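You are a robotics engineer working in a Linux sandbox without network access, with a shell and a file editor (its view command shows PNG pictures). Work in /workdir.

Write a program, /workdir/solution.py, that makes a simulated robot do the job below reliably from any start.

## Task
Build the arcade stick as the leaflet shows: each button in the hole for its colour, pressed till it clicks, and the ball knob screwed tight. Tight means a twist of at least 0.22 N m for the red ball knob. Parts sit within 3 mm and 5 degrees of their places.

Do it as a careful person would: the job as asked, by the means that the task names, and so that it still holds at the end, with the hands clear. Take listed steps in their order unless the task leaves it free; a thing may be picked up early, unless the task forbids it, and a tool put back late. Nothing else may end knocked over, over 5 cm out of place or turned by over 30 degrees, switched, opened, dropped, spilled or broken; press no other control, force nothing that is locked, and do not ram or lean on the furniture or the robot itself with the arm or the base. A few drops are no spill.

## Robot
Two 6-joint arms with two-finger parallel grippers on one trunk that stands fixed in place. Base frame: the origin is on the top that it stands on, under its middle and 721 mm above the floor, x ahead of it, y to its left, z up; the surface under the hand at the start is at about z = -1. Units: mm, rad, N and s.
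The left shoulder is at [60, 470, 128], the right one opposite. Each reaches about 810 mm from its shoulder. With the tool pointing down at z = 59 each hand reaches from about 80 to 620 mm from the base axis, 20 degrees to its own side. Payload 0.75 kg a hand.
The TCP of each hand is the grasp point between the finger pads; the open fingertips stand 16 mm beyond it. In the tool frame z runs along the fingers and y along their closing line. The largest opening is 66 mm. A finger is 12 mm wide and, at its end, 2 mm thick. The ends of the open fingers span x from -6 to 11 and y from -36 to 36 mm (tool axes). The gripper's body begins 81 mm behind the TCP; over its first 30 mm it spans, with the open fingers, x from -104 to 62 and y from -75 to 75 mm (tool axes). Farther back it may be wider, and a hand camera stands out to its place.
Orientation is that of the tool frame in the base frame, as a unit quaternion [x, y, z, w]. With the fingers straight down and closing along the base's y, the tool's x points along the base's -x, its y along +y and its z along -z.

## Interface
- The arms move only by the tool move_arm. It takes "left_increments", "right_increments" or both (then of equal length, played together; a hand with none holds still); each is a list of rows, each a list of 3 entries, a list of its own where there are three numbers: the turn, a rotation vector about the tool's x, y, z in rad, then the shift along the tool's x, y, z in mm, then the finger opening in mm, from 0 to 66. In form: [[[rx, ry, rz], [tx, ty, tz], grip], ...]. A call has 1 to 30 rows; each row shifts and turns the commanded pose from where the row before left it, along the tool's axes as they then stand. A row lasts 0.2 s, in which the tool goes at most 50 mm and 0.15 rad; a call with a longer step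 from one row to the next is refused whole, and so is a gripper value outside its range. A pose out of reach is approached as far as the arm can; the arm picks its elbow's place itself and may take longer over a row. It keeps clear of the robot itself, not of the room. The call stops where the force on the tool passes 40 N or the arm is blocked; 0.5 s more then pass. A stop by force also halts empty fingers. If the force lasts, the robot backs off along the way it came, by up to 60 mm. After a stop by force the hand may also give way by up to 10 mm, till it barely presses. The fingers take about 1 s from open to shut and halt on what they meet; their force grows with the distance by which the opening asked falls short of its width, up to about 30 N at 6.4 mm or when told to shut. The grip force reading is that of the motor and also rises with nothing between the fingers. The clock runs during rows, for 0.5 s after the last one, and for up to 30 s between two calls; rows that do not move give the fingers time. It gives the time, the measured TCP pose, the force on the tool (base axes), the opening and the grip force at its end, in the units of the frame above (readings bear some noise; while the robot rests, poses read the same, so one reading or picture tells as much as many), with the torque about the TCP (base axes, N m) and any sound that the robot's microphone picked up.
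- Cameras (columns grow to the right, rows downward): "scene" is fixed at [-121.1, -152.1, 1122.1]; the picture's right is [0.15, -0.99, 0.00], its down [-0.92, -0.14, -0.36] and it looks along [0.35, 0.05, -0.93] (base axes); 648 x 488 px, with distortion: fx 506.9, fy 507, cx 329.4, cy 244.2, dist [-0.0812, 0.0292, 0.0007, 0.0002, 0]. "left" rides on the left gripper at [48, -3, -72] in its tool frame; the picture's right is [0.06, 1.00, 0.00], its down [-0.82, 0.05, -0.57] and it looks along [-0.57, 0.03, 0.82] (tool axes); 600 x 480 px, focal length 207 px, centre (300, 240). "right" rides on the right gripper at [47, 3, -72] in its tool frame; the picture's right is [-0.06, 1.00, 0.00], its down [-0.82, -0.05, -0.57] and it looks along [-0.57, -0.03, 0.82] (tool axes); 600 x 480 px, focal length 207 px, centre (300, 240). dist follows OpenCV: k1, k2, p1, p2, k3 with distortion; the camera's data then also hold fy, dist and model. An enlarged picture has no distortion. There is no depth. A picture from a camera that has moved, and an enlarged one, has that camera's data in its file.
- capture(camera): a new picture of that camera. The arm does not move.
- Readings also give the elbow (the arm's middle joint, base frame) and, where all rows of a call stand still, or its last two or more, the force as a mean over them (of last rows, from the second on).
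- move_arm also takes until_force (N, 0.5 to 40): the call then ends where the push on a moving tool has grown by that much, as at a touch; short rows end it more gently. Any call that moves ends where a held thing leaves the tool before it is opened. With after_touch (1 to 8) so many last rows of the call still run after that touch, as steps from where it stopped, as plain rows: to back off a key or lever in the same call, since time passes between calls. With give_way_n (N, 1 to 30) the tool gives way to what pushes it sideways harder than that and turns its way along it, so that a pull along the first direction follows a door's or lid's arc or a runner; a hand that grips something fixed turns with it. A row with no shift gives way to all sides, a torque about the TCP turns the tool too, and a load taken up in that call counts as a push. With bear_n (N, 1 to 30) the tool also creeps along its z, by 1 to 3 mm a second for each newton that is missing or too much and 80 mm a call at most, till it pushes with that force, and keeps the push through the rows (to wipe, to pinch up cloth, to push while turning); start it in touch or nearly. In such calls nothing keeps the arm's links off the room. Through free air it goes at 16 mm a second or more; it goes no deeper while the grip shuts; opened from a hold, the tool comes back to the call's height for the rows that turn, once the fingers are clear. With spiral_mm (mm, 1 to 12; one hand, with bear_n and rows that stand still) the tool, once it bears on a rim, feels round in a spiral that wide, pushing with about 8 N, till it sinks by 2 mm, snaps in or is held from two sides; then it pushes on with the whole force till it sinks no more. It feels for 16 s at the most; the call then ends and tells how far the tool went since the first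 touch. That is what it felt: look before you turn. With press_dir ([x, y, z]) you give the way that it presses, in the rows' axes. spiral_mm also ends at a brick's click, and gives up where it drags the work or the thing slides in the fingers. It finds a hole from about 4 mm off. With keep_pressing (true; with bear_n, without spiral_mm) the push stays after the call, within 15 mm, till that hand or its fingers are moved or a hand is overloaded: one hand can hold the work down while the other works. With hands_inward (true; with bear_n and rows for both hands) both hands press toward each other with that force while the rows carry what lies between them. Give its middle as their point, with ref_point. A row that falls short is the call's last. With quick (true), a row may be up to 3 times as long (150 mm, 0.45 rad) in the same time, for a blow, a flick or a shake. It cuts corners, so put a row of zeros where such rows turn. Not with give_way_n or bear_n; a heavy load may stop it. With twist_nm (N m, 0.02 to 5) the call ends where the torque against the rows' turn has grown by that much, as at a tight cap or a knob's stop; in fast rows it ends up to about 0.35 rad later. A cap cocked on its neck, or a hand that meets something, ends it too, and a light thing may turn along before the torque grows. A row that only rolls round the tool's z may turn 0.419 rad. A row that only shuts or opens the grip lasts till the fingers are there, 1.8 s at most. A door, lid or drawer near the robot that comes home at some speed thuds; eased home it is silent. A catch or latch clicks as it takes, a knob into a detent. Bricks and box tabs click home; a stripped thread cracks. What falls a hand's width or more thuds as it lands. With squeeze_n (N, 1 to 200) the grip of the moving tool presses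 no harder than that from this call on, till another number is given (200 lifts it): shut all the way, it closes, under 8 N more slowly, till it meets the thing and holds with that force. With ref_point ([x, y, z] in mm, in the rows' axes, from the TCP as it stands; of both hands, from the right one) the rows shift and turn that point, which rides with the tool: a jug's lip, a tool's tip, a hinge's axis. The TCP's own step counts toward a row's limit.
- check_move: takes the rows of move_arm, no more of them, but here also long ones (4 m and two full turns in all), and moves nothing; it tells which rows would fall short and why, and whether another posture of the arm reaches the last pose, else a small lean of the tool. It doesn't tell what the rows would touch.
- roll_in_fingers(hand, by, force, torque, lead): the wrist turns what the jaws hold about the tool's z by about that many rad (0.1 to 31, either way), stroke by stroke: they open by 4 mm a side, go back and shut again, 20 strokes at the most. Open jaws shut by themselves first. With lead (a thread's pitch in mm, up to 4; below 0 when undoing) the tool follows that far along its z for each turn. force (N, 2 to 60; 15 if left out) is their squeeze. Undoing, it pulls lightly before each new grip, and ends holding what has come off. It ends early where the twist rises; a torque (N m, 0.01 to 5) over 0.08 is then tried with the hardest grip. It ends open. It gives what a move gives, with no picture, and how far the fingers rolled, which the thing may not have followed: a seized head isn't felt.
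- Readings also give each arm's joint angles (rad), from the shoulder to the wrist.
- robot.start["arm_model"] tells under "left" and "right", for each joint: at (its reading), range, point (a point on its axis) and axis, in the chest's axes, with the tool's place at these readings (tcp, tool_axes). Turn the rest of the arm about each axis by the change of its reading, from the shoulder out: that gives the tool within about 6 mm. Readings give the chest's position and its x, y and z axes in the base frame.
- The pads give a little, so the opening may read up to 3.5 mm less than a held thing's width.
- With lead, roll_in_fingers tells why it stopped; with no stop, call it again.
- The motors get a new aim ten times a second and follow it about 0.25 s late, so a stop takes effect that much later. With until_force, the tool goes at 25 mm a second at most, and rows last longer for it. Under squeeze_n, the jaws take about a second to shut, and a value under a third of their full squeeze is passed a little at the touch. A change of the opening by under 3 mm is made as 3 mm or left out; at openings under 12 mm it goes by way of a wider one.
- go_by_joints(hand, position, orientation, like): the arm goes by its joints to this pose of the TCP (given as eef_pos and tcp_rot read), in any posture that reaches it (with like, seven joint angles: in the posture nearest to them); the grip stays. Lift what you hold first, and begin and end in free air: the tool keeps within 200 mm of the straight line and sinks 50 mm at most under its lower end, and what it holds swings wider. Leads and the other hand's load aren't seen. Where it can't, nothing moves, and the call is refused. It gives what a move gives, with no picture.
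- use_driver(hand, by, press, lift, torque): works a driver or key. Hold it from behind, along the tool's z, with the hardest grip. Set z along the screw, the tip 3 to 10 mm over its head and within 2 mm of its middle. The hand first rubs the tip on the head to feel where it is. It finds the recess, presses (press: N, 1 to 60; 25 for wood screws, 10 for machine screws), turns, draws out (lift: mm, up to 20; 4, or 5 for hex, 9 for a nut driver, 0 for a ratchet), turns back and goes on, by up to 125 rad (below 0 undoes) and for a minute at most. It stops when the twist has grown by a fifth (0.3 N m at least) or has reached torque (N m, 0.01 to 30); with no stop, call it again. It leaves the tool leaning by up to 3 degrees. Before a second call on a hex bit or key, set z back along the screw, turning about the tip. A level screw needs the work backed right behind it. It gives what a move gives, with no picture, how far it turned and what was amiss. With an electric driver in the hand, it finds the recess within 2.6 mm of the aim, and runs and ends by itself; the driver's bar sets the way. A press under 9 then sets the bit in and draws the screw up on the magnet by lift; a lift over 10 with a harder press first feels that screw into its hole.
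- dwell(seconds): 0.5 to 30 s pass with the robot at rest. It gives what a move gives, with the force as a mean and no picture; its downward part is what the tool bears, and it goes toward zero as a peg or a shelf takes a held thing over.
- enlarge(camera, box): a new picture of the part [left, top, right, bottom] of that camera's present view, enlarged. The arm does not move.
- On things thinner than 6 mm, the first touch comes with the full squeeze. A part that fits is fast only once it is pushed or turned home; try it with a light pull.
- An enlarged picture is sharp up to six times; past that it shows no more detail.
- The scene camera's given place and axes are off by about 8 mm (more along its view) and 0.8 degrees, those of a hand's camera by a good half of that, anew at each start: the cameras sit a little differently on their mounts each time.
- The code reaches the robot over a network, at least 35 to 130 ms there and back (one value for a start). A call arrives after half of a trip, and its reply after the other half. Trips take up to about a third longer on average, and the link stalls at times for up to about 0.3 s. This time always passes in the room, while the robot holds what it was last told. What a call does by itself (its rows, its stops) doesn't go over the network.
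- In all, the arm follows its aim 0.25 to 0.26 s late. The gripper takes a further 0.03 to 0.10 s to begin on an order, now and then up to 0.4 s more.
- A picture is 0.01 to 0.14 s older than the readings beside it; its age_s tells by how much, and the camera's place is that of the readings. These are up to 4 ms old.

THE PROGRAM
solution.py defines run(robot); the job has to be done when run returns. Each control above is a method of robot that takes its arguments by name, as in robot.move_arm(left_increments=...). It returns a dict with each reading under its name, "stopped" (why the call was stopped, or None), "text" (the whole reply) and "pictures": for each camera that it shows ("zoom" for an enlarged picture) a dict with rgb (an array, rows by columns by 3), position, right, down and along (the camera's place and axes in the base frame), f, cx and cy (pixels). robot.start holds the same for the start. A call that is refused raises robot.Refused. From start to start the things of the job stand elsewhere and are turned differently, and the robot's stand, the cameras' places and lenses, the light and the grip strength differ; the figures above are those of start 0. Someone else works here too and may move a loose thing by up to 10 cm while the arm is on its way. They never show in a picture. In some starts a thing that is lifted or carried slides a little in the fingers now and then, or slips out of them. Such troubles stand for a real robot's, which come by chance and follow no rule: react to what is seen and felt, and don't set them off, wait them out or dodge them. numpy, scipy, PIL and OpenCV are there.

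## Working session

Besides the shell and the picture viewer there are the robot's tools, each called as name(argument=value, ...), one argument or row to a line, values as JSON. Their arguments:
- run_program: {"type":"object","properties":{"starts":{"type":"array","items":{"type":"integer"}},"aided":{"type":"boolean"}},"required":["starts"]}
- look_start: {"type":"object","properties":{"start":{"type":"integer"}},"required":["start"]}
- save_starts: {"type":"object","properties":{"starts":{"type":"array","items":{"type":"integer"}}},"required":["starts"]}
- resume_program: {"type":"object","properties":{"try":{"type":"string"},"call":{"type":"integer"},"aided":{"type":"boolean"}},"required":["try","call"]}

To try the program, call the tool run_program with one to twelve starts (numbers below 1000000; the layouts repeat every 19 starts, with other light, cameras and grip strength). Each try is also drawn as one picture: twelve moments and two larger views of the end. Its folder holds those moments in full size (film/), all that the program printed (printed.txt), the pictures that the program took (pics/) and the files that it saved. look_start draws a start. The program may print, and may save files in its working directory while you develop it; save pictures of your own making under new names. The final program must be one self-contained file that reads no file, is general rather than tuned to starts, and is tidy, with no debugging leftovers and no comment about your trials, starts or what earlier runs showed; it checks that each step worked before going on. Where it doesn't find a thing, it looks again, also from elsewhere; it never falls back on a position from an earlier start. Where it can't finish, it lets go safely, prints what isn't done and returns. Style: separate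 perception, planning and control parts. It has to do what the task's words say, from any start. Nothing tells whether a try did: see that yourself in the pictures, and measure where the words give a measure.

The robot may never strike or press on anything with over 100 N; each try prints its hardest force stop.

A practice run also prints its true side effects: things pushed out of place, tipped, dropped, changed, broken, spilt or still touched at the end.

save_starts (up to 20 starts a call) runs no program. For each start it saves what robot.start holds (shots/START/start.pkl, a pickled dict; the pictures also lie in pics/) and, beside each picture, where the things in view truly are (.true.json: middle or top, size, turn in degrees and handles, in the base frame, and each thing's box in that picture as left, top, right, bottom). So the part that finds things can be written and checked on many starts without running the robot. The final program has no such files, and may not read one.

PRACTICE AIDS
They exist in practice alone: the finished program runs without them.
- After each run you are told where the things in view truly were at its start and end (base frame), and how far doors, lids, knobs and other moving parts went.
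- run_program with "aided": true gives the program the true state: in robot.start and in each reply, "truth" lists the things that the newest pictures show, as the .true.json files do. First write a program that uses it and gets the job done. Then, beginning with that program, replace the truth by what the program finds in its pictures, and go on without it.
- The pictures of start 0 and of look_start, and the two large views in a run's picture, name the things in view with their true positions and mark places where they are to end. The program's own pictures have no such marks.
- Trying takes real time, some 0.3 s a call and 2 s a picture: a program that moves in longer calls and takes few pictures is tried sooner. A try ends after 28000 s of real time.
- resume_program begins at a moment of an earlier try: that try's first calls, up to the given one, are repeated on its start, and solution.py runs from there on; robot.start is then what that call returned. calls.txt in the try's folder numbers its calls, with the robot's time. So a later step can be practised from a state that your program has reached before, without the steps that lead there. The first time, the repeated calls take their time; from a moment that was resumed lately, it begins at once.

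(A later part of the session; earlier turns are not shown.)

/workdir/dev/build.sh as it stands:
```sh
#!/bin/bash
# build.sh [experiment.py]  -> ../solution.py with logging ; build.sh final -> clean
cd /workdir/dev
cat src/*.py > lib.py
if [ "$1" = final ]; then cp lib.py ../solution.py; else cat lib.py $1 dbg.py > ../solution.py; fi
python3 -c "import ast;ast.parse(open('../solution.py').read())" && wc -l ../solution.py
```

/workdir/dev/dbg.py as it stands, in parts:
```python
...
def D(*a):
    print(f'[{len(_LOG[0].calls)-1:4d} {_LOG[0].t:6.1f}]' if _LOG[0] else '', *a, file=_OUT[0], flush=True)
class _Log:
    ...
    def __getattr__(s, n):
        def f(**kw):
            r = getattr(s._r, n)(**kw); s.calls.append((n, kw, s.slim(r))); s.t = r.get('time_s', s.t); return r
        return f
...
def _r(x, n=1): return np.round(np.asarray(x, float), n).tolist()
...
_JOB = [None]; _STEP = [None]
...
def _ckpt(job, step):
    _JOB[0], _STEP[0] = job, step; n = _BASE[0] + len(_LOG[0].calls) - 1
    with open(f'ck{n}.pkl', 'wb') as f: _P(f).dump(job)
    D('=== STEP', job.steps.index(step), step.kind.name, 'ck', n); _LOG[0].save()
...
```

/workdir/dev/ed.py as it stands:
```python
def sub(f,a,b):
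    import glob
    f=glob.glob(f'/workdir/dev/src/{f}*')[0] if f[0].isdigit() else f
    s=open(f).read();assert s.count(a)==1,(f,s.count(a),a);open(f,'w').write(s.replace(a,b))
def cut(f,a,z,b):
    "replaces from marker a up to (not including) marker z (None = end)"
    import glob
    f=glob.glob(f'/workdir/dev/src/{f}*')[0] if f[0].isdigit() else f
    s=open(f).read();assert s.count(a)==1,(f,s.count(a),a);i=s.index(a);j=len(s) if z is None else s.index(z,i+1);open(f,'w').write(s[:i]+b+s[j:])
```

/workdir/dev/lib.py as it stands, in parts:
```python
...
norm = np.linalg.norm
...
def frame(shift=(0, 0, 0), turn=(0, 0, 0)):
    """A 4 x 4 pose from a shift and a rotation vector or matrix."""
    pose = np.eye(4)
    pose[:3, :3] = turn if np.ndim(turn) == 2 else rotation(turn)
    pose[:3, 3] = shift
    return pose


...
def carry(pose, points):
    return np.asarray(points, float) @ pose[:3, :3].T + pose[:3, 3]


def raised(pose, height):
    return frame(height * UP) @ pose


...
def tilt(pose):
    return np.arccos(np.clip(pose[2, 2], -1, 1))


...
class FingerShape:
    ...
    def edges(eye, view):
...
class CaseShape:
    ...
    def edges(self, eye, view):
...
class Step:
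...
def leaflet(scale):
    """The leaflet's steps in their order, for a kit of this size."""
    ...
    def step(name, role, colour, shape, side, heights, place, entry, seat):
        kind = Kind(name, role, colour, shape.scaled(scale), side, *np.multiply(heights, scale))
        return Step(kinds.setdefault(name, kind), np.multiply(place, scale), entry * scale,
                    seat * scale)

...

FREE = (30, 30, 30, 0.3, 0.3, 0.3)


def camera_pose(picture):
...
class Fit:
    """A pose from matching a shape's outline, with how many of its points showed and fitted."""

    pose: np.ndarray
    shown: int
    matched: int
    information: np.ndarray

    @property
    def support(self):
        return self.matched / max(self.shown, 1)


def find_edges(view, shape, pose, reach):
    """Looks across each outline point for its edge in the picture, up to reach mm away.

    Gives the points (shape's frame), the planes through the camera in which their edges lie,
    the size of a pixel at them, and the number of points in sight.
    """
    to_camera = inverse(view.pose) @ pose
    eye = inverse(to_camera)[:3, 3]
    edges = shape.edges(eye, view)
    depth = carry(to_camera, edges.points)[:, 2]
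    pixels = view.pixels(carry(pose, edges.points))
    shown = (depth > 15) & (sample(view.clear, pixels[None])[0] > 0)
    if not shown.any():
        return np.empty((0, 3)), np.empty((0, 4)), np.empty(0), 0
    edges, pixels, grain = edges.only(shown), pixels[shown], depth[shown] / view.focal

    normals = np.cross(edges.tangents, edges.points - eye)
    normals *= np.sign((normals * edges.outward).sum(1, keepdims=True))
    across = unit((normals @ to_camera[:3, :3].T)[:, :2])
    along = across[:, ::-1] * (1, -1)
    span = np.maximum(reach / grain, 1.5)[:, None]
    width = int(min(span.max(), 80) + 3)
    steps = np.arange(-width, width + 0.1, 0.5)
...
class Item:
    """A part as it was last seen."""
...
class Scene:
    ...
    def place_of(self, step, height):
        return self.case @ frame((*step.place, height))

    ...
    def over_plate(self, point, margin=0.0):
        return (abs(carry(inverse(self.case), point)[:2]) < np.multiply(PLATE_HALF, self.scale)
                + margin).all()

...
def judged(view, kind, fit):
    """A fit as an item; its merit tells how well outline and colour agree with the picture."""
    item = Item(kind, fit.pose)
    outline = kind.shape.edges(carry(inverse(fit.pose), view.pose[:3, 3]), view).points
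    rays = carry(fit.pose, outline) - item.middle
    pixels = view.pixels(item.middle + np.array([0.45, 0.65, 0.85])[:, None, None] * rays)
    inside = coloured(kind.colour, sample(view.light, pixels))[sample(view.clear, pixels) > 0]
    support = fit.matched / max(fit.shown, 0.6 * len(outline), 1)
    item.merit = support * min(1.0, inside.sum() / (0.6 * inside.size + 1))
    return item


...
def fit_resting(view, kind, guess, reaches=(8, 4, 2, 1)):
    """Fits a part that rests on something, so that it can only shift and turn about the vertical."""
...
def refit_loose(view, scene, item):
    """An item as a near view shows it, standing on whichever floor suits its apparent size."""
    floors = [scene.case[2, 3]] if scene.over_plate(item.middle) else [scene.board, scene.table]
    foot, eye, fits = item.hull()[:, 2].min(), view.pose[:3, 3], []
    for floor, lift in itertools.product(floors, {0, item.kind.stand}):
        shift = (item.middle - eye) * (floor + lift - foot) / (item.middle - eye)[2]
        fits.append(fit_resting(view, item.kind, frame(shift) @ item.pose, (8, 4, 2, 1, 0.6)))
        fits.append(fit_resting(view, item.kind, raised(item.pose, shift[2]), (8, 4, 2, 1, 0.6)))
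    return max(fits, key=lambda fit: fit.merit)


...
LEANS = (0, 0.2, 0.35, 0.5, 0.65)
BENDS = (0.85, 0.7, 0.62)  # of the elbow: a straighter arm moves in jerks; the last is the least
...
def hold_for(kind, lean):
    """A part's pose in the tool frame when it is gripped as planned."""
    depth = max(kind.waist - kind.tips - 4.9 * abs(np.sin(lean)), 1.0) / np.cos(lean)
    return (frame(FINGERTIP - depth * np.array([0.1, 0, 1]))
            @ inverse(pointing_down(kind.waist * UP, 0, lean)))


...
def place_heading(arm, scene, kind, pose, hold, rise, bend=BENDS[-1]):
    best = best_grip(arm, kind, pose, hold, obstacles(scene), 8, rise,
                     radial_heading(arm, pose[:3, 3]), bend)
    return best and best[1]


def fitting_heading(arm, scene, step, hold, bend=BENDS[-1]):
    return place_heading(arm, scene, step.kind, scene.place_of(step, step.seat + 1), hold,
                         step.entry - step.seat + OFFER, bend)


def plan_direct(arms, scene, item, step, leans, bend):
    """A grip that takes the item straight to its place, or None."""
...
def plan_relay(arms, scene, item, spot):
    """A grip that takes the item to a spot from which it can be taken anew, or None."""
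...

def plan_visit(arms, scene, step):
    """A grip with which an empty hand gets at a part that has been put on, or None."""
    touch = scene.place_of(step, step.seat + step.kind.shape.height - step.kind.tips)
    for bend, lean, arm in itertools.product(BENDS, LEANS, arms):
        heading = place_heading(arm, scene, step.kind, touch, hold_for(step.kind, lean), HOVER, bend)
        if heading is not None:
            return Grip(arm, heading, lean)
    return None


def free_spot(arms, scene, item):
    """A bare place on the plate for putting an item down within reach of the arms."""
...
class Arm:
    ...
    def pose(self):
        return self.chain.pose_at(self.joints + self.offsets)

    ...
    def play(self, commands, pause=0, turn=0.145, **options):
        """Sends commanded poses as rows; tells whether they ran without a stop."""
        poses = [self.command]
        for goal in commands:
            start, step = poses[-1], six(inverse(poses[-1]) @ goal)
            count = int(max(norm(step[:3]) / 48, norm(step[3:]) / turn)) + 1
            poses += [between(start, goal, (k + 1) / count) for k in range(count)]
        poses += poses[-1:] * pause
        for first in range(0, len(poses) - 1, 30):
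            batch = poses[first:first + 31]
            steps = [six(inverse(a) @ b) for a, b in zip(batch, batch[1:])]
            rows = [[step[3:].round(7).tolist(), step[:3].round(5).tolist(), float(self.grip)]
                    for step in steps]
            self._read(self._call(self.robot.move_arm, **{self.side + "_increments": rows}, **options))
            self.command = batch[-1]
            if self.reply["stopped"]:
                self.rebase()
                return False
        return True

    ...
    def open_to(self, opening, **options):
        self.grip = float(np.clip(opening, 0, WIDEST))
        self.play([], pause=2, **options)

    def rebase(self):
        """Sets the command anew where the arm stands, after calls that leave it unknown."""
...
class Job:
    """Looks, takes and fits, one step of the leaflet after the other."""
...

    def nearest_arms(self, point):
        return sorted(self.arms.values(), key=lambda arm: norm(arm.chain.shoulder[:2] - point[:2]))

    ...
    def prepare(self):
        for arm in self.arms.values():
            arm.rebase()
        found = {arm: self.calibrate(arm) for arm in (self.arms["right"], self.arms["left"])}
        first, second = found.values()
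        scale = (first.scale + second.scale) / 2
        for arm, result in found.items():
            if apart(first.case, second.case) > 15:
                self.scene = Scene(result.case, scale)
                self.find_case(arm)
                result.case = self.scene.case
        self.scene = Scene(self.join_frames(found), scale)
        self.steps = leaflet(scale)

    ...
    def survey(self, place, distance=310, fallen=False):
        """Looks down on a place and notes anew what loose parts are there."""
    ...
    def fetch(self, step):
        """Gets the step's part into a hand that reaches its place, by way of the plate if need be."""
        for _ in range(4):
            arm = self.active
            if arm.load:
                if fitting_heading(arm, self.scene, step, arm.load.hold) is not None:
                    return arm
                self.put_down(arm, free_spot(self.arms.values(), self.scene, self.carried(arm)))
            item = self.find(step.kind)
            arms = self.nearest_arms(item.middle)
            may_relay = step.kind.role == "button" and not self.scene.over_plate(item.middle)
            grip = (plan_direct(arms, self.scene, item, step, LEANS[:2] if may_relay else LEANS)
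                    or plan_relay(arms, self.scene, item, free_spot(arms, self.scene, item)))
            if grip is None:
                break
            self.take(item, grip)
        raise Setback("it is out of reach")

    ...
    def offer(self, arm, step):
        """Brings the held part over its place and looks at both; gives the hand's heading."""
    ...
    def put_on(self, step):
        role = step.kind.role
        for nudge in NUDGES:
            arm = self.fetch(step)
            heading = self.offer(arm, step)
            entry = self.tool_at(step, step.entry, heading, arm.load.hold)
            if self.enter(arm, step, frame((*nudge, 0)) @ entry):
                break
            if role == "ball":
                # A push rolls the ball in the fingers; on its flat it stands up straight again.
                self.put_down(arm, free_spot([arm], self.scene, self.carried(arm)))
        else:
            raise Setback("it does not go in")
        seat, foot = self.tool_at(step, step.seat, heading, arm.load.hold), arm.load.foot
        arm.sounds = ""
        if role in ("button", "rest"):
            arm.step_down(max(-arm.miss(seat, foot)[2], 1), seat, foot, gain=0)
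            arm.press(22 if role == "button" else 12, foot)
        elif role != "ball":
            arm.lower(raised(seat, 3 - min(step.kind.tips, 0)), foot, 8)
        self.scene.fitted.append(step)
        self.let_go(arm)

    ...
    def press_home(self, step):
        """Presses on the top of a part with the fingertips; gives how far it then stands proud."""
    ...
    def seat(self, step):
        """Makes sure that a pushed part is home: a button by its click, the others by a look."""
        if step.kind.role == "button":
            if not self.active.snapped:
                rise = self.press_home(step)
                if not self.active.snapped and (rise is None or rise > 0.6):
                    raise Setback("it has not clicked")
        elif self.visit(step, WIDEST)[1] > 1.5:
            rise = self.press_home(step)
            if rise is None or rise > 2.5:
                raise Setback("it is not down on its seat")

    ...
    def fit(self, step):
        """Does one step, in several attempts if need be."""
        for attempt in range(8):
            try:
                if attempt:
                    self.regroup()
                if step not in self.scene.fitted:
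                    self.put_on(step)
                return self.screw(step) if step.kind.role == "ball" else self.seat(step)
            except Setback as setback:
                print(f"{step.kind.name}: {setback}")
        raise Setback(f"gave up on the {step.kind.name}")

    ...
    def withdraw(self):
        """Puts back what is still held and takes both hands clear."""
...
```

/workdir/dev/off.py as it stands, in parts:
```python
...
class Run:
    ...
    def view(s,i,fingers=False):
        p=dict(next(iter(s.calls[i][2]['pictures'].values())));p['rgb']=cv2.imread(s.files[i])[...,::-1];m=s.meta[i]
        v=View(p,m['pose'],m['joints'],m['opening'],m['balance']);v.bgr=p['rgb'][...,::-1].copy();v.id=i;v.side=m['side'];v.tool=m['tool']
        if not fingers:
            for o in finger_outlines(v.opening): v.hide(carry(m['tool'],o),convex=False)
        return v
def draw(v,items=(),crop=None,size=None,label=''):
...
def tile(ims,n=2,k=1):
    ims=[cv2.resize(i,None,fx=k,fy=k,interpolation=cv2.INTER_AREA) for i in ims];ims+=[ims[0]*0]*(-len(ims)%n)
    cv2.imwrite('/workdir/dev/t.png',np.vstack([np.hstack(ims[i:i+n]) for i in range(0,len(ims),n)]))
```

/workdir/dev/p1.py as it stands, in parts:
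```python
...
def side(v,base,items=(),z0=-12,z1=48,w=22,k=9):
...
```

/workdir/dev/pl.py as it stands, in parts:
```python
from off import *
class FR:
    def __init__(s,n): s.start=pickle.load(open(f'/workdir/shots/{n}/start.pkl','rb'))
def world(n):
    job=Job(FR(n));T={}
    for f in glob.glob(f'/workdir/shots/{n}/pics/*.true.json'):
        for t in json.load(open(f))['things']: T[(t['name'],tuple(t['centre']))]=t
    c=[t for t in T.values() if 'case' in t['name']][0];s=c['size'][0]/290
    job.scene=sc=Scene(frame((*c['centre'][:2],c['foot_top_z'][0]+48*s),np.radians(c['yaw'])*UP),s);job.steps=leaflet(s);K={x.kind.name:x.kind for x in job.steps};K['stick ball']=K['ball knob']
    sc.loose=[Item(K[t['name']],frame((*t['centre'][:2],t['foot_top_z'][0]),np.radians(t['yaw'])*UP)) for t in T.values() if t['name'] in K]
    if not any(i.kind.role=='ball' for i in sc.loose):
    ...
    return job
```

View /workdir/dev/t.png

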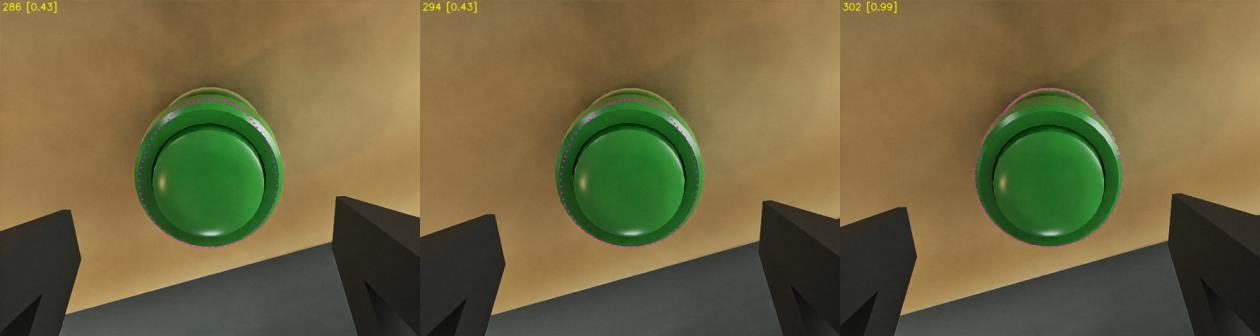

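```bash
cd /workdir/dev && python3 - <<'E'
from ed import *
sub('20','''        fits.append(fit_resting(view, item.kind, frame(shift) @ item.pose, (8, 4, 2, 1, 0.6)))
        fits.append(fit_resting(view, item.kind, raised(item.pose, shift[2]), (8, 4, 2, 1, 0.6)))
''','''        fits += [fit_resting(view, item.kind, guess, (*wide, 2, 1, 0.6))
                 for guess in (frame(shift) @ item.pose, raised(item.pose, shift[2]))
                 for wide in ((8, 4), (3,))]
''')
sub('20','''    edges = shape.edges(eye, view)
    depth =''','''    edges = shape.edges(eye, view)
    if not len(edges.points):
        return NO_EDGES
    depth =''')
sub('20','''        return np.empty((0, 3)), np.empty((0, 4)), np.empty(0), 0
''','''        return NO_EDGES
''')
sub('20','''FREE = (30, 30, 30, 0.3, 0.3, 0.3)
''','''FREE = (30, 30, 30, 0.3, 0.3, 0.3)
NO_EDGES = (np.empty((0, 3)), np.empty((0, 4)), np.empty(0), 0)
''')
sub('20','''    item = Item(kind, fit.pose)
    outline =''','''    item = Item(kind, fit.pose, 0.0)
    outline =''')
sub('20','''    rays = carry(fit.pose, outline) - item.middle
''','''    if not len(outline):
        return item
    rays = carry(fit.pose, outline) - item.middle
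''')
sub('40','''            if self.reply["stopped"]:
''','''            if self.reply["stopped"] or "out of reach" in self.reply["text"]:
''')
sub('30','''def plan_visit(''','''def plan_take(arms, scene, item, step):
    """The grip that is best for getting an item to its place, or None.

    A hand that would have to lean or stretch much leaves the item on the plate for the other.
    """
    handy = LEANS[:2] if step.kind.role == "button" else LEANS[:3]
    plans = [lambda: plan_direct(arms, scene, item, step, handy, BENDS[0]),
             lambda: plan_direct(arms, scene, item, step, LEANS[:3], BENDS[0]),
             lambda: plan_direct(arms, scene, item, step, LEANS, BENDS[1])]
    plans.insert(1 if step.kind.role == "button" and not scene.over_plate(item.middle) else 3,
                 lambda: plan_relay(arms, scene, item, free_spot(arms, scene, item)))
    return next(filter(None, (plan() for plan in plans)), None)


def plan_visit(''')
cut('50','            arms = self.nearest_arms(item.middle)\n','            if grip is None:\n                break','''            grip = plan_take(self.nearest_arms(item.middle), self.scene, item, step)
''')
sub('50','''        arm.sounds = ""
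''','')
sub('50','''            if not self.active.snapped:
                rise = self.press_home(step)
                if not self.active.snapped and''','''            if not self.clicked:
                rise = self.press_home(step)
                if not self.clicked and''')
sub('50','''    def nearest_arms(self''','''    @property
    def clicked(self):
        return any(arm.snapped for arm in self.arms.values())

    def nearest_arms(self''')
sub('50','''        for attempt in range(8):
''','''        for arm in self.arms.values():
            arm.sounds = ""
        for attempt in range(8):
''')
E
./build.sh; cat > q1.py <<'E'
from pl import *
import time
from multiprocessing import Pool
def f(a):
    n,shift=a
    job=world(n);sc=job.scene;out=[];sc.case=frame((*shift,0))@sc.case;t=time.time()
    for st in job.steps:
        its=[i for i in sc.loose if i.kind is st.kind]
        if not its: out.append('?');sc.fitted.append(st);continue
        it=min(its,key=lambda i:abs(i.pose[1,3]));s=''
        for k in range(3):
            g=plan_take(job.nearest_arms(it.middle),sc,it,st)
            if g is None: s+='FAIL';break
            s+=g.arm.side[0]+(str(LEANS.index(g.lean)) if g.lean else '')
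            if fitting_heading(g.arm,sc,st,hold_for(st.kind,g.lean)) is not None: break
            it.pose=free_spot(job.arms.values(),sc,it)
        else: s+='LOOP'
        sc.loose.remove(it);sc.fitted.append(st);v=plan_visit(job.nearest_arms(sc.place_of(st,0)[:3,3]),sc,st)
        out.append(s+('' if v and (v.lean<.3 and st.kind.role!='ball' or v.lean==0) else f'(v{v and v.lean})'))
    return f'{n} {shift} '+' '.join(out)+f' {time.time()-t:.0f}s'
with Pool(8) as p: print('\n'.join(p.map(f,[(n,(0,0)) for n in range(19)]+[(n,s) for n in (3,5,10,11,14) for s in ((100,0),(-80,0),(50,-80),(50,80))])))
E
nproc; OMP_NUM_THREADS=1 python3 q1.py
```

```text
1936 ../solution.py
2
0 (0, 0) l l1 lr lr r r r r r r r r l1 l l l 41s
1 (0, 0) l l1 lr lr r r r r r r r r l l l l 40s
2 (0, 0) l l l lr r r r r r r r r l1 l l l 38s
3 (0, 0) l1 lr lr lr r r r r r r r r l2 l l l 47s
4 (0, 0) l1 lr1 lr lr r r r r r r r r l2 l l l 47s
5 (0, 0) l1 lr lr lr r r r r r r r r l2 l l l 46s
6 (0, 0) l l l1 lr r r r r r r r r l l l l 38s
7 (0, 0) l l l1 lr r1 r r r r r r r l l l l 36s
8 (0, 0) l1 l1 lr lr r r r r r r r r l1 l l l 43s
9 (0, 0) l l1 lr lr r1 r r r r r r r l l l l 42s
10 (0, 0) l l l1 lr2(v0.35) r1 r1 r1 r r r r r l1 l l l 43s
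11 (0, 0) l l l l1 r1 r r r r r r r l l l l 33s
12 (0, 0) l l1 lr lr r r r r r r r r l1 l l l 42s
13 (0, 0) l l1 lr lr r r r r r r r r l l l l 41s
14 (0, 0) l1 lr1 lr lr r1 r r r r r r r l1 l l l 49s
15 (0, 0) l l1 lr lr r r r r r r r r l l l l 41s
16 (0, 0) l l l1 lr r r r r r r r r l1 l l l 37s
17 (0, 0) l l l1 lr r r r r r r r r l l l l 37s
18 (0, 0) l l1 lr lr r r r r r r r r l l l l 42s
3 (100, 0) lr1 lr1 lr lr r r r r r r r r l2 l l l 52s
3 (-80, 0) l l1 lr lr r r r r r r r r l1 l l l 43s
3 (50, -80) lr lr lr lr r r r r1 r r r r l4 l1 l1 l1 54s
3 (50, 80) l l1 lr1 lr r1 r1 r r r r r r l l l l 41s
5 (100, 0) ll2(v0.35) lr2(v0.35) lr2(v0.35) lr1 r1 r1 r r r r r r l3 l l l 63s
5 (-80, 0) l l1 lr lr r r r r r r r r l2 l l l 42s
5 (50, -80) l1r l1r l1r l1r r r r r r r r r lr l1 l1 l1 58s
5 (50, 80) l l1 ll2(v0.35) lr2(v0.35) r1 r1 r1 r r1 r r r l1 l l l 54s
10 (100, 0) l1 ll2(v0.35) ll3(v0.65) lr3(v0.65) r2 r2(v0.35) r2(v0.5) r2(v0.35) r2 r2(v0.35) r1 r1 l2 l l l 87s
10 (-80, 0) l l l l1 r r r r r r r r l l l l 32s
10 (50, -80) lr2(v0.35) lr1(v0.35) lr1 lr1 r r r r r r r r l3 l l l 53s
10 (50, 80) l l l1 ll2(v0.35) r1l r1l r1l r1l2(v0.35) r1l r1l r1l r1 l l l l 88s
11 (100, 0) l l l1 lr rl r1 r r r1 r r r l l l l 31s
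11 (-80, 0) l l l l r r r r r r r r l l l l 31s
11 (50, -80) l1 l1 lr lr r r r r r r r r l1 l l l 33s
11 (50, 80) l l l l r1l r1l r1 r r1l r1 r1 r l l1 l l 45s
14 (100, 0) ll3(v0.5) lr2(v0.5) lr2(v0.35) lr2(v0.35) r2(v0.35) r2(v0.35) r1 r r1 r1 r r l2 l l l(v0.2) 30s
14 (-80, 0) l l1 lr lr r r r r r r r r l1 l l l 33s
14 (50, -80) lr1 lr lr lr r r r r r r r r l4 l1 l1 l1(v0.2) 24s
14 (50, 80) l1 l1(v0.35) ll2(v0.5) lr2(v0.35) rl rl1 rl2(v0.35) r1 rl rl r1 r l l l l 51s
```

```bash
cd /workdir/dev && python3 - <<'E'
from ed import *
sub('30','''    for bend, lean, arm in itertools.product(BENDS, LEANS, arms):
        heading = place_heading(arm, scene, step.kind, touch''','''    leans = LEANS[:1] if step.kind.role == "ball" else LEANS
    for bend, lean, arm in itertools.product(BENDS, leans, arms):
        heading = place_heading(arm, scene, step.kind, touch''')
sub('/workdir/dev/dbg.py','''            r = getattr(s._r, n)(**kw); s.calls''','''            cutoff = n == 'move_arm' and globals().get('_drop', lambda kw: None)(kw)
            r = getattr(s._r, n)(**kw)
            if cutoff: r['stopped'] = 'TEST DROP'
            s.calls''')
E
cat > drop.py <<'E'

_PLAN = [None]
def _drop(kw):
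    "_PLAN = [calls with load to let pass, share of the rows]"
    j = _JOB[0]
    if not j or not _PLAN[0] or not j.active.load: return
    rows = kw.get(j.active.side + '_increments')
    if not rows or not any(norm(r[1]) > .01 for r in rows): return
    _PLAN[0][0] -= 1
    if _PLAN[0][0] >= 0: return
    k = min(int(len(rows) * _PLAN[0][1]), len(rows) - 1); _PLAN[0] = None
    del rows[k + 2:]
    for r in rows[k:]: r[2] = float(j.active.opening + 6)
    return True
E
cat drop.py > e5.py; cat >> e5.py <<'E'
def run(robot):
    job = Job(robot); job.prepare(); rng = np.random.default_rng(int(robot.start['left_eef_pos'][0] * 10))
    for n, step in enumerate(job.steps):
        _ckpt(job, step); ph = rng.choice([0, 1, 1, 2]) if n < 12 else rng.choice([0, 1, 1, 2])
        _PLAN[0] = [[0, .9], [1, rng.uniform(.2, .7)], [1, 1]][ph]
        try:
            arm = job.fetch(step); job.offer(arm, step)
        except Setback: pass
        try:
            arm = job.active; p = arm.pose[:3, 3]; arm.rebase(); arm.load = None; arm.open_to(66); robot.dwell(seconds=2)
            job.survey(p, 250, fallen=True)
            T = [t for t in robot.calls[-1][2].get('truth', []) if t['name'] == step.kind.name.replace('ball knob', 'stick ball')]
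            t = min(T, key=lambda t: norm(np.array(t['centre'])[:2] - p[:2]), default=None)
            D('DROP', step.kind.name, 'phase', ph, 'from', _r(p, 0), 'plate' * int(job.scene.over_plate(p)), t and (_r(np.array(t['centre']) - (*p[:2], job.scene.table), 0), 'tilt', t['tilt']))
        except Setback: pass
    job.withdraw()
E
./build.sh e5.py
```

```text
1970 ../solution.py
```

run_program(
  starts=[19,21,28,30],
  aided=true,
)

```text
start 19: the program ran to its end; ended at 494 s after 325 calls; force stops 0; side effects: none; picture: runs/027_start19/film.png
truly, at the start (base frame, mm): arcade stick case middle [302.0, 5.0, 43.0], turned -71.0 degrees; wrist rest middle [321.0, 312.0, 14.0], turned -79.0 degrees; dust washer middle [260.0, 252.0, 15.0], turned -79.0 degrees; shaft sleeve middle [250.0, 304.0, 21.0], turned -79.0 degrees; small white button middle [172.0, 260.0, 22.0], turned -79.0 degrees; small black button middle [154.0, 350.0, 22.0], turned -79.0 degrees; small black button middle [180.0, 216.0, 22.0], turned -79.0 degrees; small white button middle [163.0, 305.0, 22.0], turned -79.0 degrees; large red button middle [344.0, -356.0, 22.0], turned -79.0 degrees; large yellow button middle [250.0, -251.0, 22.0], turned -79.0 degrees; large blue button middle [404.0, -283.0, 22.0], turned -79.0 degrees; large green button middle [273.0, -370.0, 22.0], turned -79.0 degrees; large blue button middle [321.0, -237.0, 22.0], turned -79.0 degrees; large green button middle [392.0, -223.0, 22.0], turned -79.0 degrees; large red button middle [261.0, -310.0, 22.0], turned -79.0 degrees; large yellow button middle [333.0, -296.0, 22.0], turned -79.0 degrees
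truly, at the end (base frame, mm): arcade stick case middle [302.0, 5.0, 43.0], turned -71.0 degrees; wrist rest middle [316.0, 303.0, 14.0], turned -77.0 degrees; dust washer middle [382.0, 331.0, 1.0], turned -17.0 degrees; shaft sleeve middle [244.0, 141.0, 6.0], turned 109.0 degrees; small white button middle [187.0, 270.0, 19.0], turned -58.0 degrees; small black button middle [202.0, 382.0, 23.0], turned -32.0 degrees; small black button middle [374.0, 1.0, 53.0], turned -40.0 degrees; small white button middle [132.0, 289.0, 19.0], turned -70.0 degrees; large red button middle [344.0, -356.0, 22.0], turned -79.0 degrees; large yellow button middle [238.0, -231.0, 22.0], turned -130.0 degrees; large blue button middle [424.0, -281.0, 22.0], turned -83.0 degrees; large green button middle [292.0, -20.0, 52.0], turned -87.0 degrees; large blue button middle [336.0, -149.0, 15.0], turned -72.0 degrees; large green button middle [394.0, -172.0, 18.0], turned -116.0 degrees; large red button middle [223.0, -174.0, 14.0], turned -25.0 degrees; large yellow button middle [333.0, -296.0, 22.0], turned -79.0 degrees
calls 326 sim 493.6 real 556 cpu 116

start 21: the program ran to its end; ended at 538 s after 346 calls; force stops 0; side effects: none; picture: runs/027_start21/film.png
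truly, at the start (base frame, mm): arcade stick case middle [262.0, -1.0, 38.0], turned -53.0 degrees; wrist rest middle [289.0, 299.0, 9.0], turned -79.0 degrees; dust washer middle [228.0, 240.0, 10.0], turned -79.0 degrees; shaft sleeve middle [219.0, 290.0, 16.0], turned -79.0 degrees; small white button middle [141.0, 248.0, 18.0], turned -79.0 degrees; small black button middle [125.0, 337.0, 18.0], turned -79.0 degrees; small black button middle [149.0, 204.0, 18.0], turned -79.0 degrees; small white button middle [133.0, 292.0, 18.0], turned -79.0 degrees; large red button middle [309.0, -365.0, 18.0], turned -80.0 degrees; large yellow button middle [214.0, -262.0, 18.0], turned -80.0 degrees; large blue button middle [371.0, -293.0, 18.0], turned -80.0 degrees; large green button middle [236.0, -378.0, 18.0], turned -80.0 degrees; large blue button middle [287.0, -249.0, 18.0], turned -80.0 degrees; large green button middle [360.0, -235.0, 18.0], turned -80.0 degrees; large red button middle [225.0, -320.0, 18.0], turned -80.0 degrees; large yellow button middle [298.0, -307.0, 18.0], turned -80.0 degrees
truly, at the end (base frame, mm): arcade stick case middle [262.0, -1.0, 38.0], turned -53.0 degrees; wrist rest middle [232.0, -78.0, 47.0], turned -53.0 degrees; dust washer middle [228.0, 241.0, 10.0], turned -79.0 degrees; shaft sleeve middle [183.0, 211.0, 8.0], turned -65.0 degrees; small white button middle [237.0, 135.0, 55.0], turned -64.0 degrees; small black button middle [171.0, 291.0, 14.0], turned -96.0 degrees; small black button middle [334.0, 16.0, 47.0], turned -4.0 degrees; small white button middle [132.0, 294.0, 18.0], turned -79.0 degrees; large red button middle [309.0, -365.0, 18.0], turned -80.0 degrees; large yellow button middle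 [296.0, 0.0, 47.0], turned -97.0 degrees; large blue button middle [301.0, -184.0, 10.0], turned -147.0 degrees; large green button middle [236.0, -378.0, 18.0], turned -80.0 degrees; large blue button middle [254.0, -242.0, 18.0], turned -97.0 degrees; large green button middle [345.0, -154.0, 10.0], turned -99.0 degrees; large yellow button middle [252.0, -293.0, 18.0], turned -102.0 degrees; red ball knob middle [163.0, 405.0, 9.0], turned -58.0 degrees
calls 347 sim 538.2 real 591 cpu 116

start 28: the program ran to its end; ended at 583 s after 357 calls; force stops 0; side effects: none; picture: runs/027_start28/film.png
truly, at the start (base frame, mm): arcade stick case middle [293.0, 20.0, 41.0], turned -94.0 degrees; wrist rest middle [377.0, 325.0, 12.0], turned -84.0 degrees; dust washer middle [309.0, 269.0, 12.0], turned -84.0 degrees; shaft sleeve middle [304.0, 322.0, 18.0], turned -84.0 degrees; small white button middle [220.0, 285.0, 20.0], turned -84.0 degrees; small black button middle [210.0, 378.0, 20.0], turned -84.0 degrees; small black button middle [224.0, 239.0, 20.0], turned -84.0 degrees; small white button middle [215.0, 332.0, 20.0], turned -84.0 degrees; large red button middle [310.0, -342.0, 20.0], turned -87.0 degrees; large yellow button middle [222.0, -219.0, 20.0], turned -87.0 degrees; large blue button middle [386.0, -273.0, 20.0], turned -87.0 degrees; large green button middle [230.0, -347.0, 20.0], turned -87.0 degrees; large blue button middle [302.0, -214.0, 20.0], turned -87.0 degrees; large green button middle [382.0, -209.0, 20.0], turned -87.0 degrees; large red button middle [226.0, -283.0, 20.0], turned -87.0 degrees; large yellow button middle [306.0, -278.0, 20.0], turned -87.0 degrees
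truly, at the end (base frame, mm): arcade stick case middle [293.0, 20.0, 41.0], turned -94.0 degrees; wrist rest middle [263.0, 83.0, 50.0], turned -91.0 degrees; dust washer middle [308.0, 270.0, 12.0], turned -84.0 degrees; shaft sleeve middle [292.0, 314.0, 10.0], turned -158.0 degrees; small white button middle [294.0, 154.0, 59.0], turned -77.0 degrees; small black button middle [208.0, 379.0, 20.0], turned -84.0 degrees; small black button middle [364.0, -51.0, 51.0], turned -83.0 degrees; small white button middle [193.0, 223.0, 17.0], turned -86.0 degrees; large red button middle [290.0, -243.0, 19.0], turned -167.0 degrees; large yellow button middle [253.0, -156.0, 11.0], turned -131.0 degrees; large blue button middle [307.0, -154.0, 12.0], turned -139.0 degrees; large green button middle [275.0, -5.0, 51.0], turned -82.0 degrees; large blue button middle [312.0, -45.0, 50.0], turned -122.0 degrees; large green button middle [404.0, -215.0, 19.0], turned -104.0 degrees; large red button middle [308.0, 37.0, 41.0], turned -101.0 degrees; large yellow button middle [312.0, -198.0, 19.0], turned -114.0 degrees
calls 358 sim 583.4 real 632 cpu 118

start 30: the program ran to its end; ended at 554 s after 339 calls; force stops 0; side effects: none; picture: runs/027_start30/film.png
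truly, at the start (base frame, mm): arcade stick case middle [224.0, 53.0, 41.0], turned -89.0 degrees; wrist rest middle [395.0, 308.0, 11.0], turned -110.0 degrees; dust washer middle [309.0, 287.0, 12.0], turned -110.0 degrees; shaft sleeve middle [327.0, 338.0, 18.0], turned -110.0 degrees; small white button middle [235.0, 341.0, 19.0], turned -110.0 degrees; small black button middle [267.0, 429.0, 19.0], turned -110.0 degrees; small black button middle [219.0, 297.0, 19.0], turned -110.0 degrees; small white button middle [251.0, 385.0, 19.0], turned -110.0 degrees; large red button middle [133.0, -290.0, 19.0], turned -103.0 degrees; large yellow button middle [91.0, -156.0, 19.0], turned -103.0 degrees; large blue button middle [215.0, -248.0, 19.0], turned -103.0 degrees; large green button middle [64.0, -274.0, 19.0], turned -103.0 degrees; large blue button middle [160.0, -173.0, 19.0], turned -103.0 degrees; large green button middle [229.0, -189.0, 19.0], turned -103.0 degrees; large red button middle [77.0, -215.0, 19.0], turned -103.0 degrees; large yellow button middle [146.0, -231.0, 19.0], turned -103.0 degrees
truly, at the end (base frame, mm): arcade stick case middle [224.0, 53.0, 41.0], turned -89.0 degrees; wrist rest middle [150.0, 8.0, 50.0], turned -89.0 degrees; dust washer middle [309.0, 286.0, 12.0], turned -110.0 degrees; shaft sleeve middle [221.0, 143.0, 57.0], turned -110.0 degrees; small white button middle [310.0, 351.0, 19.0], turned 26.0 degrees; small black button middle [266.0, 430.0, 19.0], turned -110.0 degrees; small black button middle [301.0, -11.0, 50.0], turned -97.0 degrees; small white button middle [334.0, 96.0, 8.0], turned -10.0 degrees; large red button middle [184.0, -205.0, 19.0], turned -128.0 degrees; large yellow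 button middle [186.0, -21.0, 58.0], turned -84.0 degrees; large blue button middle [295.0, 29.0, 55.0], turned -117.0 degrees; large green button middle [70.0, -210.0, 19.0], turned -102.0 degrees; large blue button middle [201.0, -51.0, 54.0], turned -115.0 degrees; large green button middle [427.0, -142.0, 11.0], turned 67.0 degrees; large red button middle [-8.0, -216.0, 11.0], turned -87.0 degrees; large yellow button middle [146.0, -232.0, 19.0], turned -104.0 degrees
calls 340 sim 554.3 real 599 cpu 108
```

```bash
cd /workdir/dev && for s in 19 21 28 30; do ./lg 027_start$s 0 9999 ' DROP .*phase|Error'; done | sed 's/ button//' | sort -k6,6 | cut -c1-110
```

```text
100 DROP small black phase 0 from [162,347,76]  ([39,34,24],'tilt',149)
116 DROP small white phase 0 from [170,301,79]  ([17,-31,20],'tilt',82)
125 DROP small white phase 0 from [229,137,107] plate ([8,-2,61],'tilt',0)
145 DROP large red phase 0 from [80,-213,76]  ([-88,-3,16],'tilt',82)
156 DROP large yellow phase 0 from [252,-246,78]  ([-14,15,23],'tilt',82)
187 DROP large blue phase 0 from [282,-241,69]  ([-28,-1,24],'tilt',82)
207 DROP large blue phase 0 from [408,-280,77]  ([16,-1,23],'tilt',82)
238 DROP large green phase 0 from [336,-148,61]  ([9,-6,16],'tilt',0)
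255 DROP large yellow phase 0 from [247,-241,57]  ([-9,10,23],'tilt',82)
263 DROP large yellow phase 0 from [190,-18,111] plate ([-4,-3,63],'tilt',0)
270 DROP large yellow phase 0 from [294,-300,71]  ([-42,7,24],'tilt',82)
308 DROP dust washer phase 0 from [218,239,55]  ([10,1,16],'tilt',0)
318 DROP dust washer phase 0 from [318,267,58]  ([-8,2,16],'tilt',0)
68 DROP small white phase 0 from [176,257,80]  ([11,13,20],'tilt',82)
86 DROP small black phase 0 from [222,292,73]  ([-3,3,24],'tilt',0)
109 DROP small black phase 1 from [194,220,92]  ([-22,70,20],'tilt',82)
124 DROP small white phase 1 from [286,82,141] plate ([48,14,13],'tilt',83)
131 DROP small white phase 1 from [226,153,108] plate ([68,1,63],'tilt',0)
140 DROP large red phase 1 from [290,-107,105] plate ([-67,-67,15],'tilt',82)
149 DROP large red phase 1 from [245,-42,102] plate ([35,-96,61],'tilt',82)
164 DROP large yellow phase 1 from [254,33,106] plate ([-60,-64,63],'tilt',0)
174 DROP large blue phase 1 from [345,-74,99] plate ([-9,-75,16],'tilt',0)
174 DROP large yellow phase 1 from [283,-93,97] plate ([3,-49,16],'tilt',82)
183 DROP large blue phase 1 from [256,-8,127] plate ([-55,-43,59],'tilt',65)
191 DROP large green phase 1 from [356,-82,98] plate ([38,-90,19],'tilt',54)
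201 DROP large green phase 1 from [250,-49,99] plate ([177,-93,16],'tilt',82)
205 DROP large green phase 1 from [338,-94,118] plate ([7,-67,16],'tilt',0)
210 DROP large green phase 1 from [349,-145,99]  ([55,-70,23],'tilt',82)
220 DROP large blue phase 1 from [198,70,125] plate ([97,-41,60],'tilt',134)
222 DROP large blue phase 1 from [285,-127,120] plate ([16,-57,16],'tilt',82)
227 DROP large blue phase 1 from [318,-83,108] plate ([-6,38,54],'tilt',38)
241 DROP large red phase 1 from [228,-155,51]  ([-5,-19,15],'tilt',82)
247 DROP large red phase 1 from [179,-134,128]  ([5,-71,24],'tilt',82)
265 DROP large red phase 1 from [295,-173,98]  ([-5,-70,23],'tilt',82)
274 DROP wrist rest phase 1 from [291,141,124] plate ([7,65,36],'tilt',18)
282 DROP dust washer phase 1 from [264,247,54]  ([118,84,2],'tilt',0)
284 DROP large yellow phase 1 from [279,-114,107] plate ([-26,-42,15],'tilt',83)
299 DROP shaft sleeve phase 1 from [279,85,138] plate ([-35,56,7],'tilt',90)
300 DROP dust washer phase 1 from [292,246,121]  ([18,40,17],'tilt',0)
303 DROP wrist rest phase 1 from [238,10,122] plate ([25,73,54],'tilt',0)
326 DROP shaft sleeve phase 1 from [205,161,132]  ([-22,50,14],'tilt',90)
336 DROP shaft sleeve phase 1 from [308,214,136]  ([-15,99,14],'tilt',90)
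343 DROP ball knob phase 1 from [201,238,120]  None
71 DROP small white phase 1 from [270,200,140]  ([34,141,25],'tilt',149)
73 DROP small white phase 1 from [283,76,92] plate ([-46,59,61],'tilt',0)
76 DROP small white phase 1 from [340,82,140] plate ([-46,72,63],'tilt',0)
94 DROP small black phase 1 from [353,20,140] plate ([-44,66,63],'tilt',0)
105 DROP small black phase 2 from [301,-15,104] plate ([-0,4,55],'tilt',42)
112 DROP small black phase 2 from [367,-47,94] plate ([-3,-4,55],'tilt',24)
154 DROP large red phase 2 from [315,38,102] plate ([-7,-1,45],'tilt',0)
169 DROP large yellow phase 2 from [288,1,92] plate ([8,-1,53],'tilt',37)
192 DROP large blue phase 2 from [323,-41,100] plate ([-11,-4,54],'tilt',38)
226 DROP large green phase 2 from [298,-20,95] plate ([-6,0,53],'tilt',38)
229 DROP large green phase 2 from [64,-272,74]  ([6,62,24],'tilt',0)
246 DROP large green phase 2 from [281,0,95] plate ([-6,-5,55],'tilt',21)
253 DROP large red phase 2 from [259,-132,87] plate ([20,-19,61],'tilt',82)
282 DROP wrist rest phase 2 from [153,4,93] plate ([-3,4,55],'tilt',0)
290 DROP wrist rest phase 2 from [223,-77,85] plate ([9,-1,53],'tilt',0)
318 DROP shaft sleeve phase 2 from [225,140,138] plate ([-4,3,62],'tilt',0)
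322 DROP ball knob phase 2 from [279,88,130] plate None
336 DROP ball knob phase 2 from [227,139,128] plate None
354 DROP ball knob phase 2 from [304,108,128] plate None
85 DROP small black phase 2 from [381,3,98] plate ([-7,-2,54],'tilt',24)
91 DROP small black phase 2 from [328,22,89] plate ([6,-6,53],'tilt',52)
```

```bash
cd /workdir/dev; cat > q2.py <<'E'
from off import *
import re,time
def cases():
  for d in sorted(glob.glob('/workdir/runs/027_*')):
    r=Run(os.path.basename(d))
    for l in open(d+'/out.txt'):
        m=re.match(r'\[\s*(\d+).*?\] DROP (.*) phase . from (\[.*?\])',l)
        if m and int(m[1]) in r.meta:
            i=int(m[1]);p=np.array(eval(m[3]));T=[t for t in r.calls[i][2].get('truth',[]) if m[2] in t['name']]
            t=min(T,key=lambda t:norm(np.array(t['centre'])[:2]-p[:2]),default=None)
            yield r,i,m[2],t,p
if __name__=='__main__':
  ims=[]
  for r,i,name,t,p in cases():
    if t and t['tilt']==0 and 'button' in name: continue
    v=r.view(i);n=[n for n in r.notes if n[0]=='parts' and n[1]==i][0];K={s.kind.name:s.kind for s in leaflet(n[3])}
    c=np.array(t['centre']) if t else np.r_[p[:2],50]
    its=[(K[k].shape,P,m) for k,P,m in n[2] if norm(Item(K[k],P).middle-c)<20]
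    ims.append(draw(v,[x[:2] for x in its],(c,45 if t else 120),170,f"{t and t['tilt']} "+' '.join(f'{np.degrees(tilt(P)):.0f}:{m:.2f}' for _,P,m in its)))
  tile(ims,8)
E
python3 q2.py
```

```text
(no output)
```

View /workdir/dev/t.png

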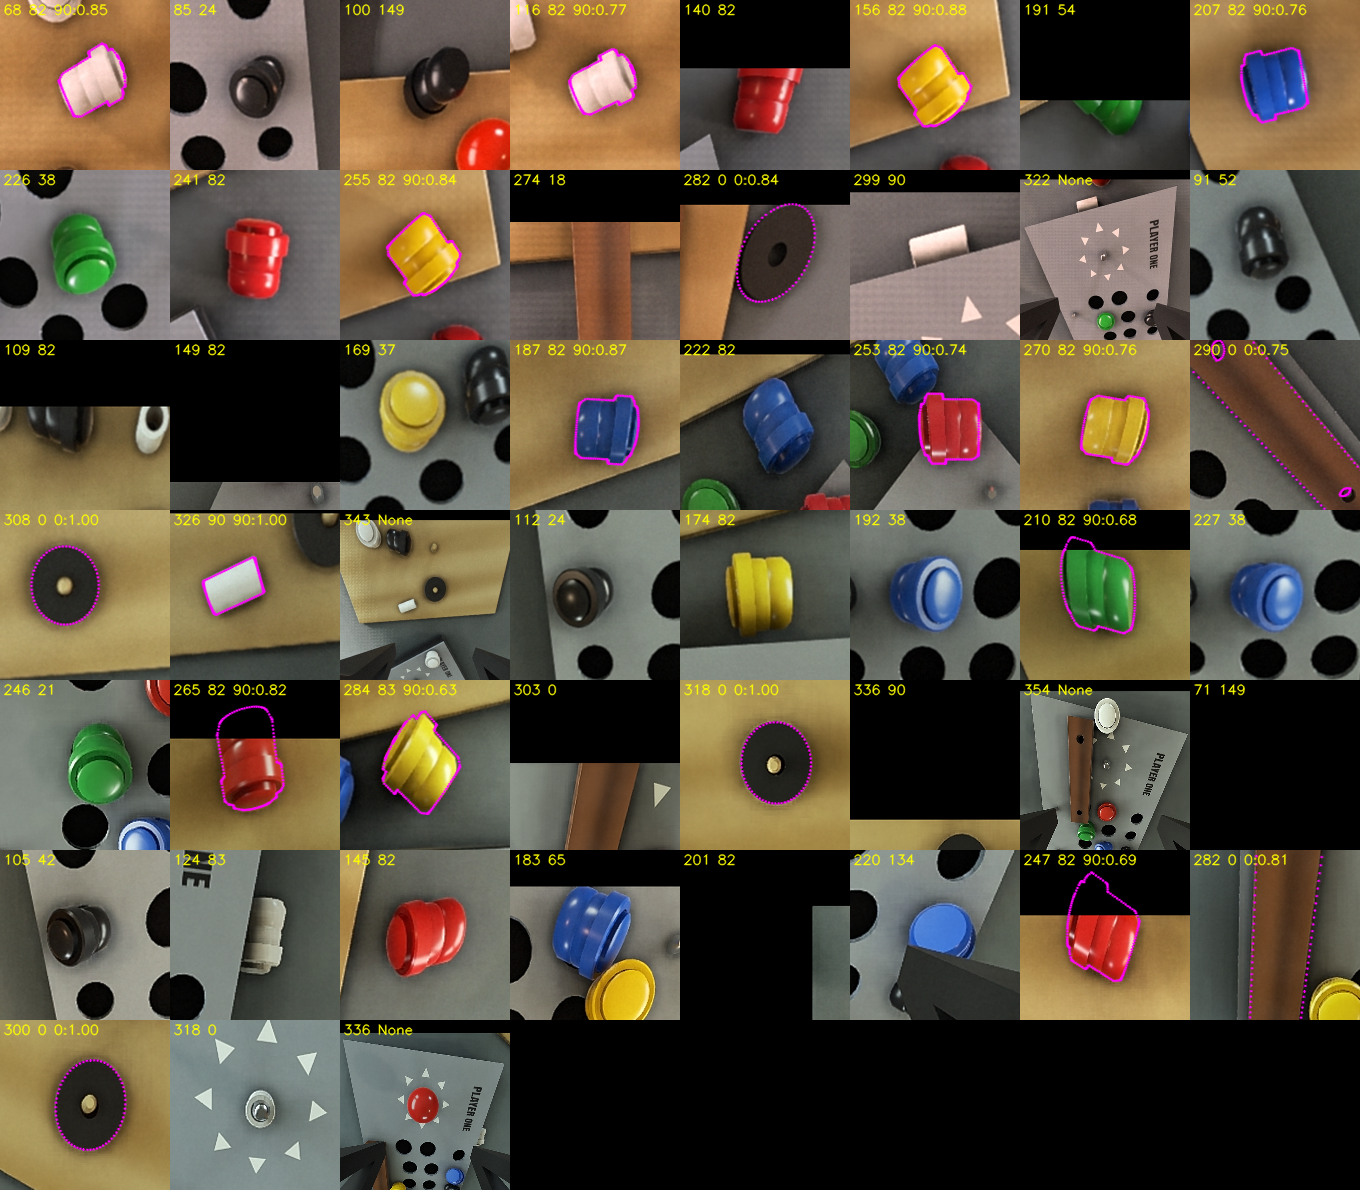

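```bash
cd /workdir/dev && ./build.sh && grep -n "def plan_take\|def clicked\|NO_EDGES =\|out of reach\" in" src/*.py && ls ../runs | tail -4
```

```text
1940 ../solution.py
src/20_percept.py:8:NO_EDGES = (np.empty((0, 3)), np.empty((0, 4)), np.empty(0), 0)
src/30_plan.py:165:def plan_take(arms, scene, item, step):
src/40_control.py:114:            if self.reply["stopped"] or "out of reach" in self.reply["text"]:
src/50_job.py:37:    def clicked(self):
027_start19
027_start21
027_start28
027_start30
```

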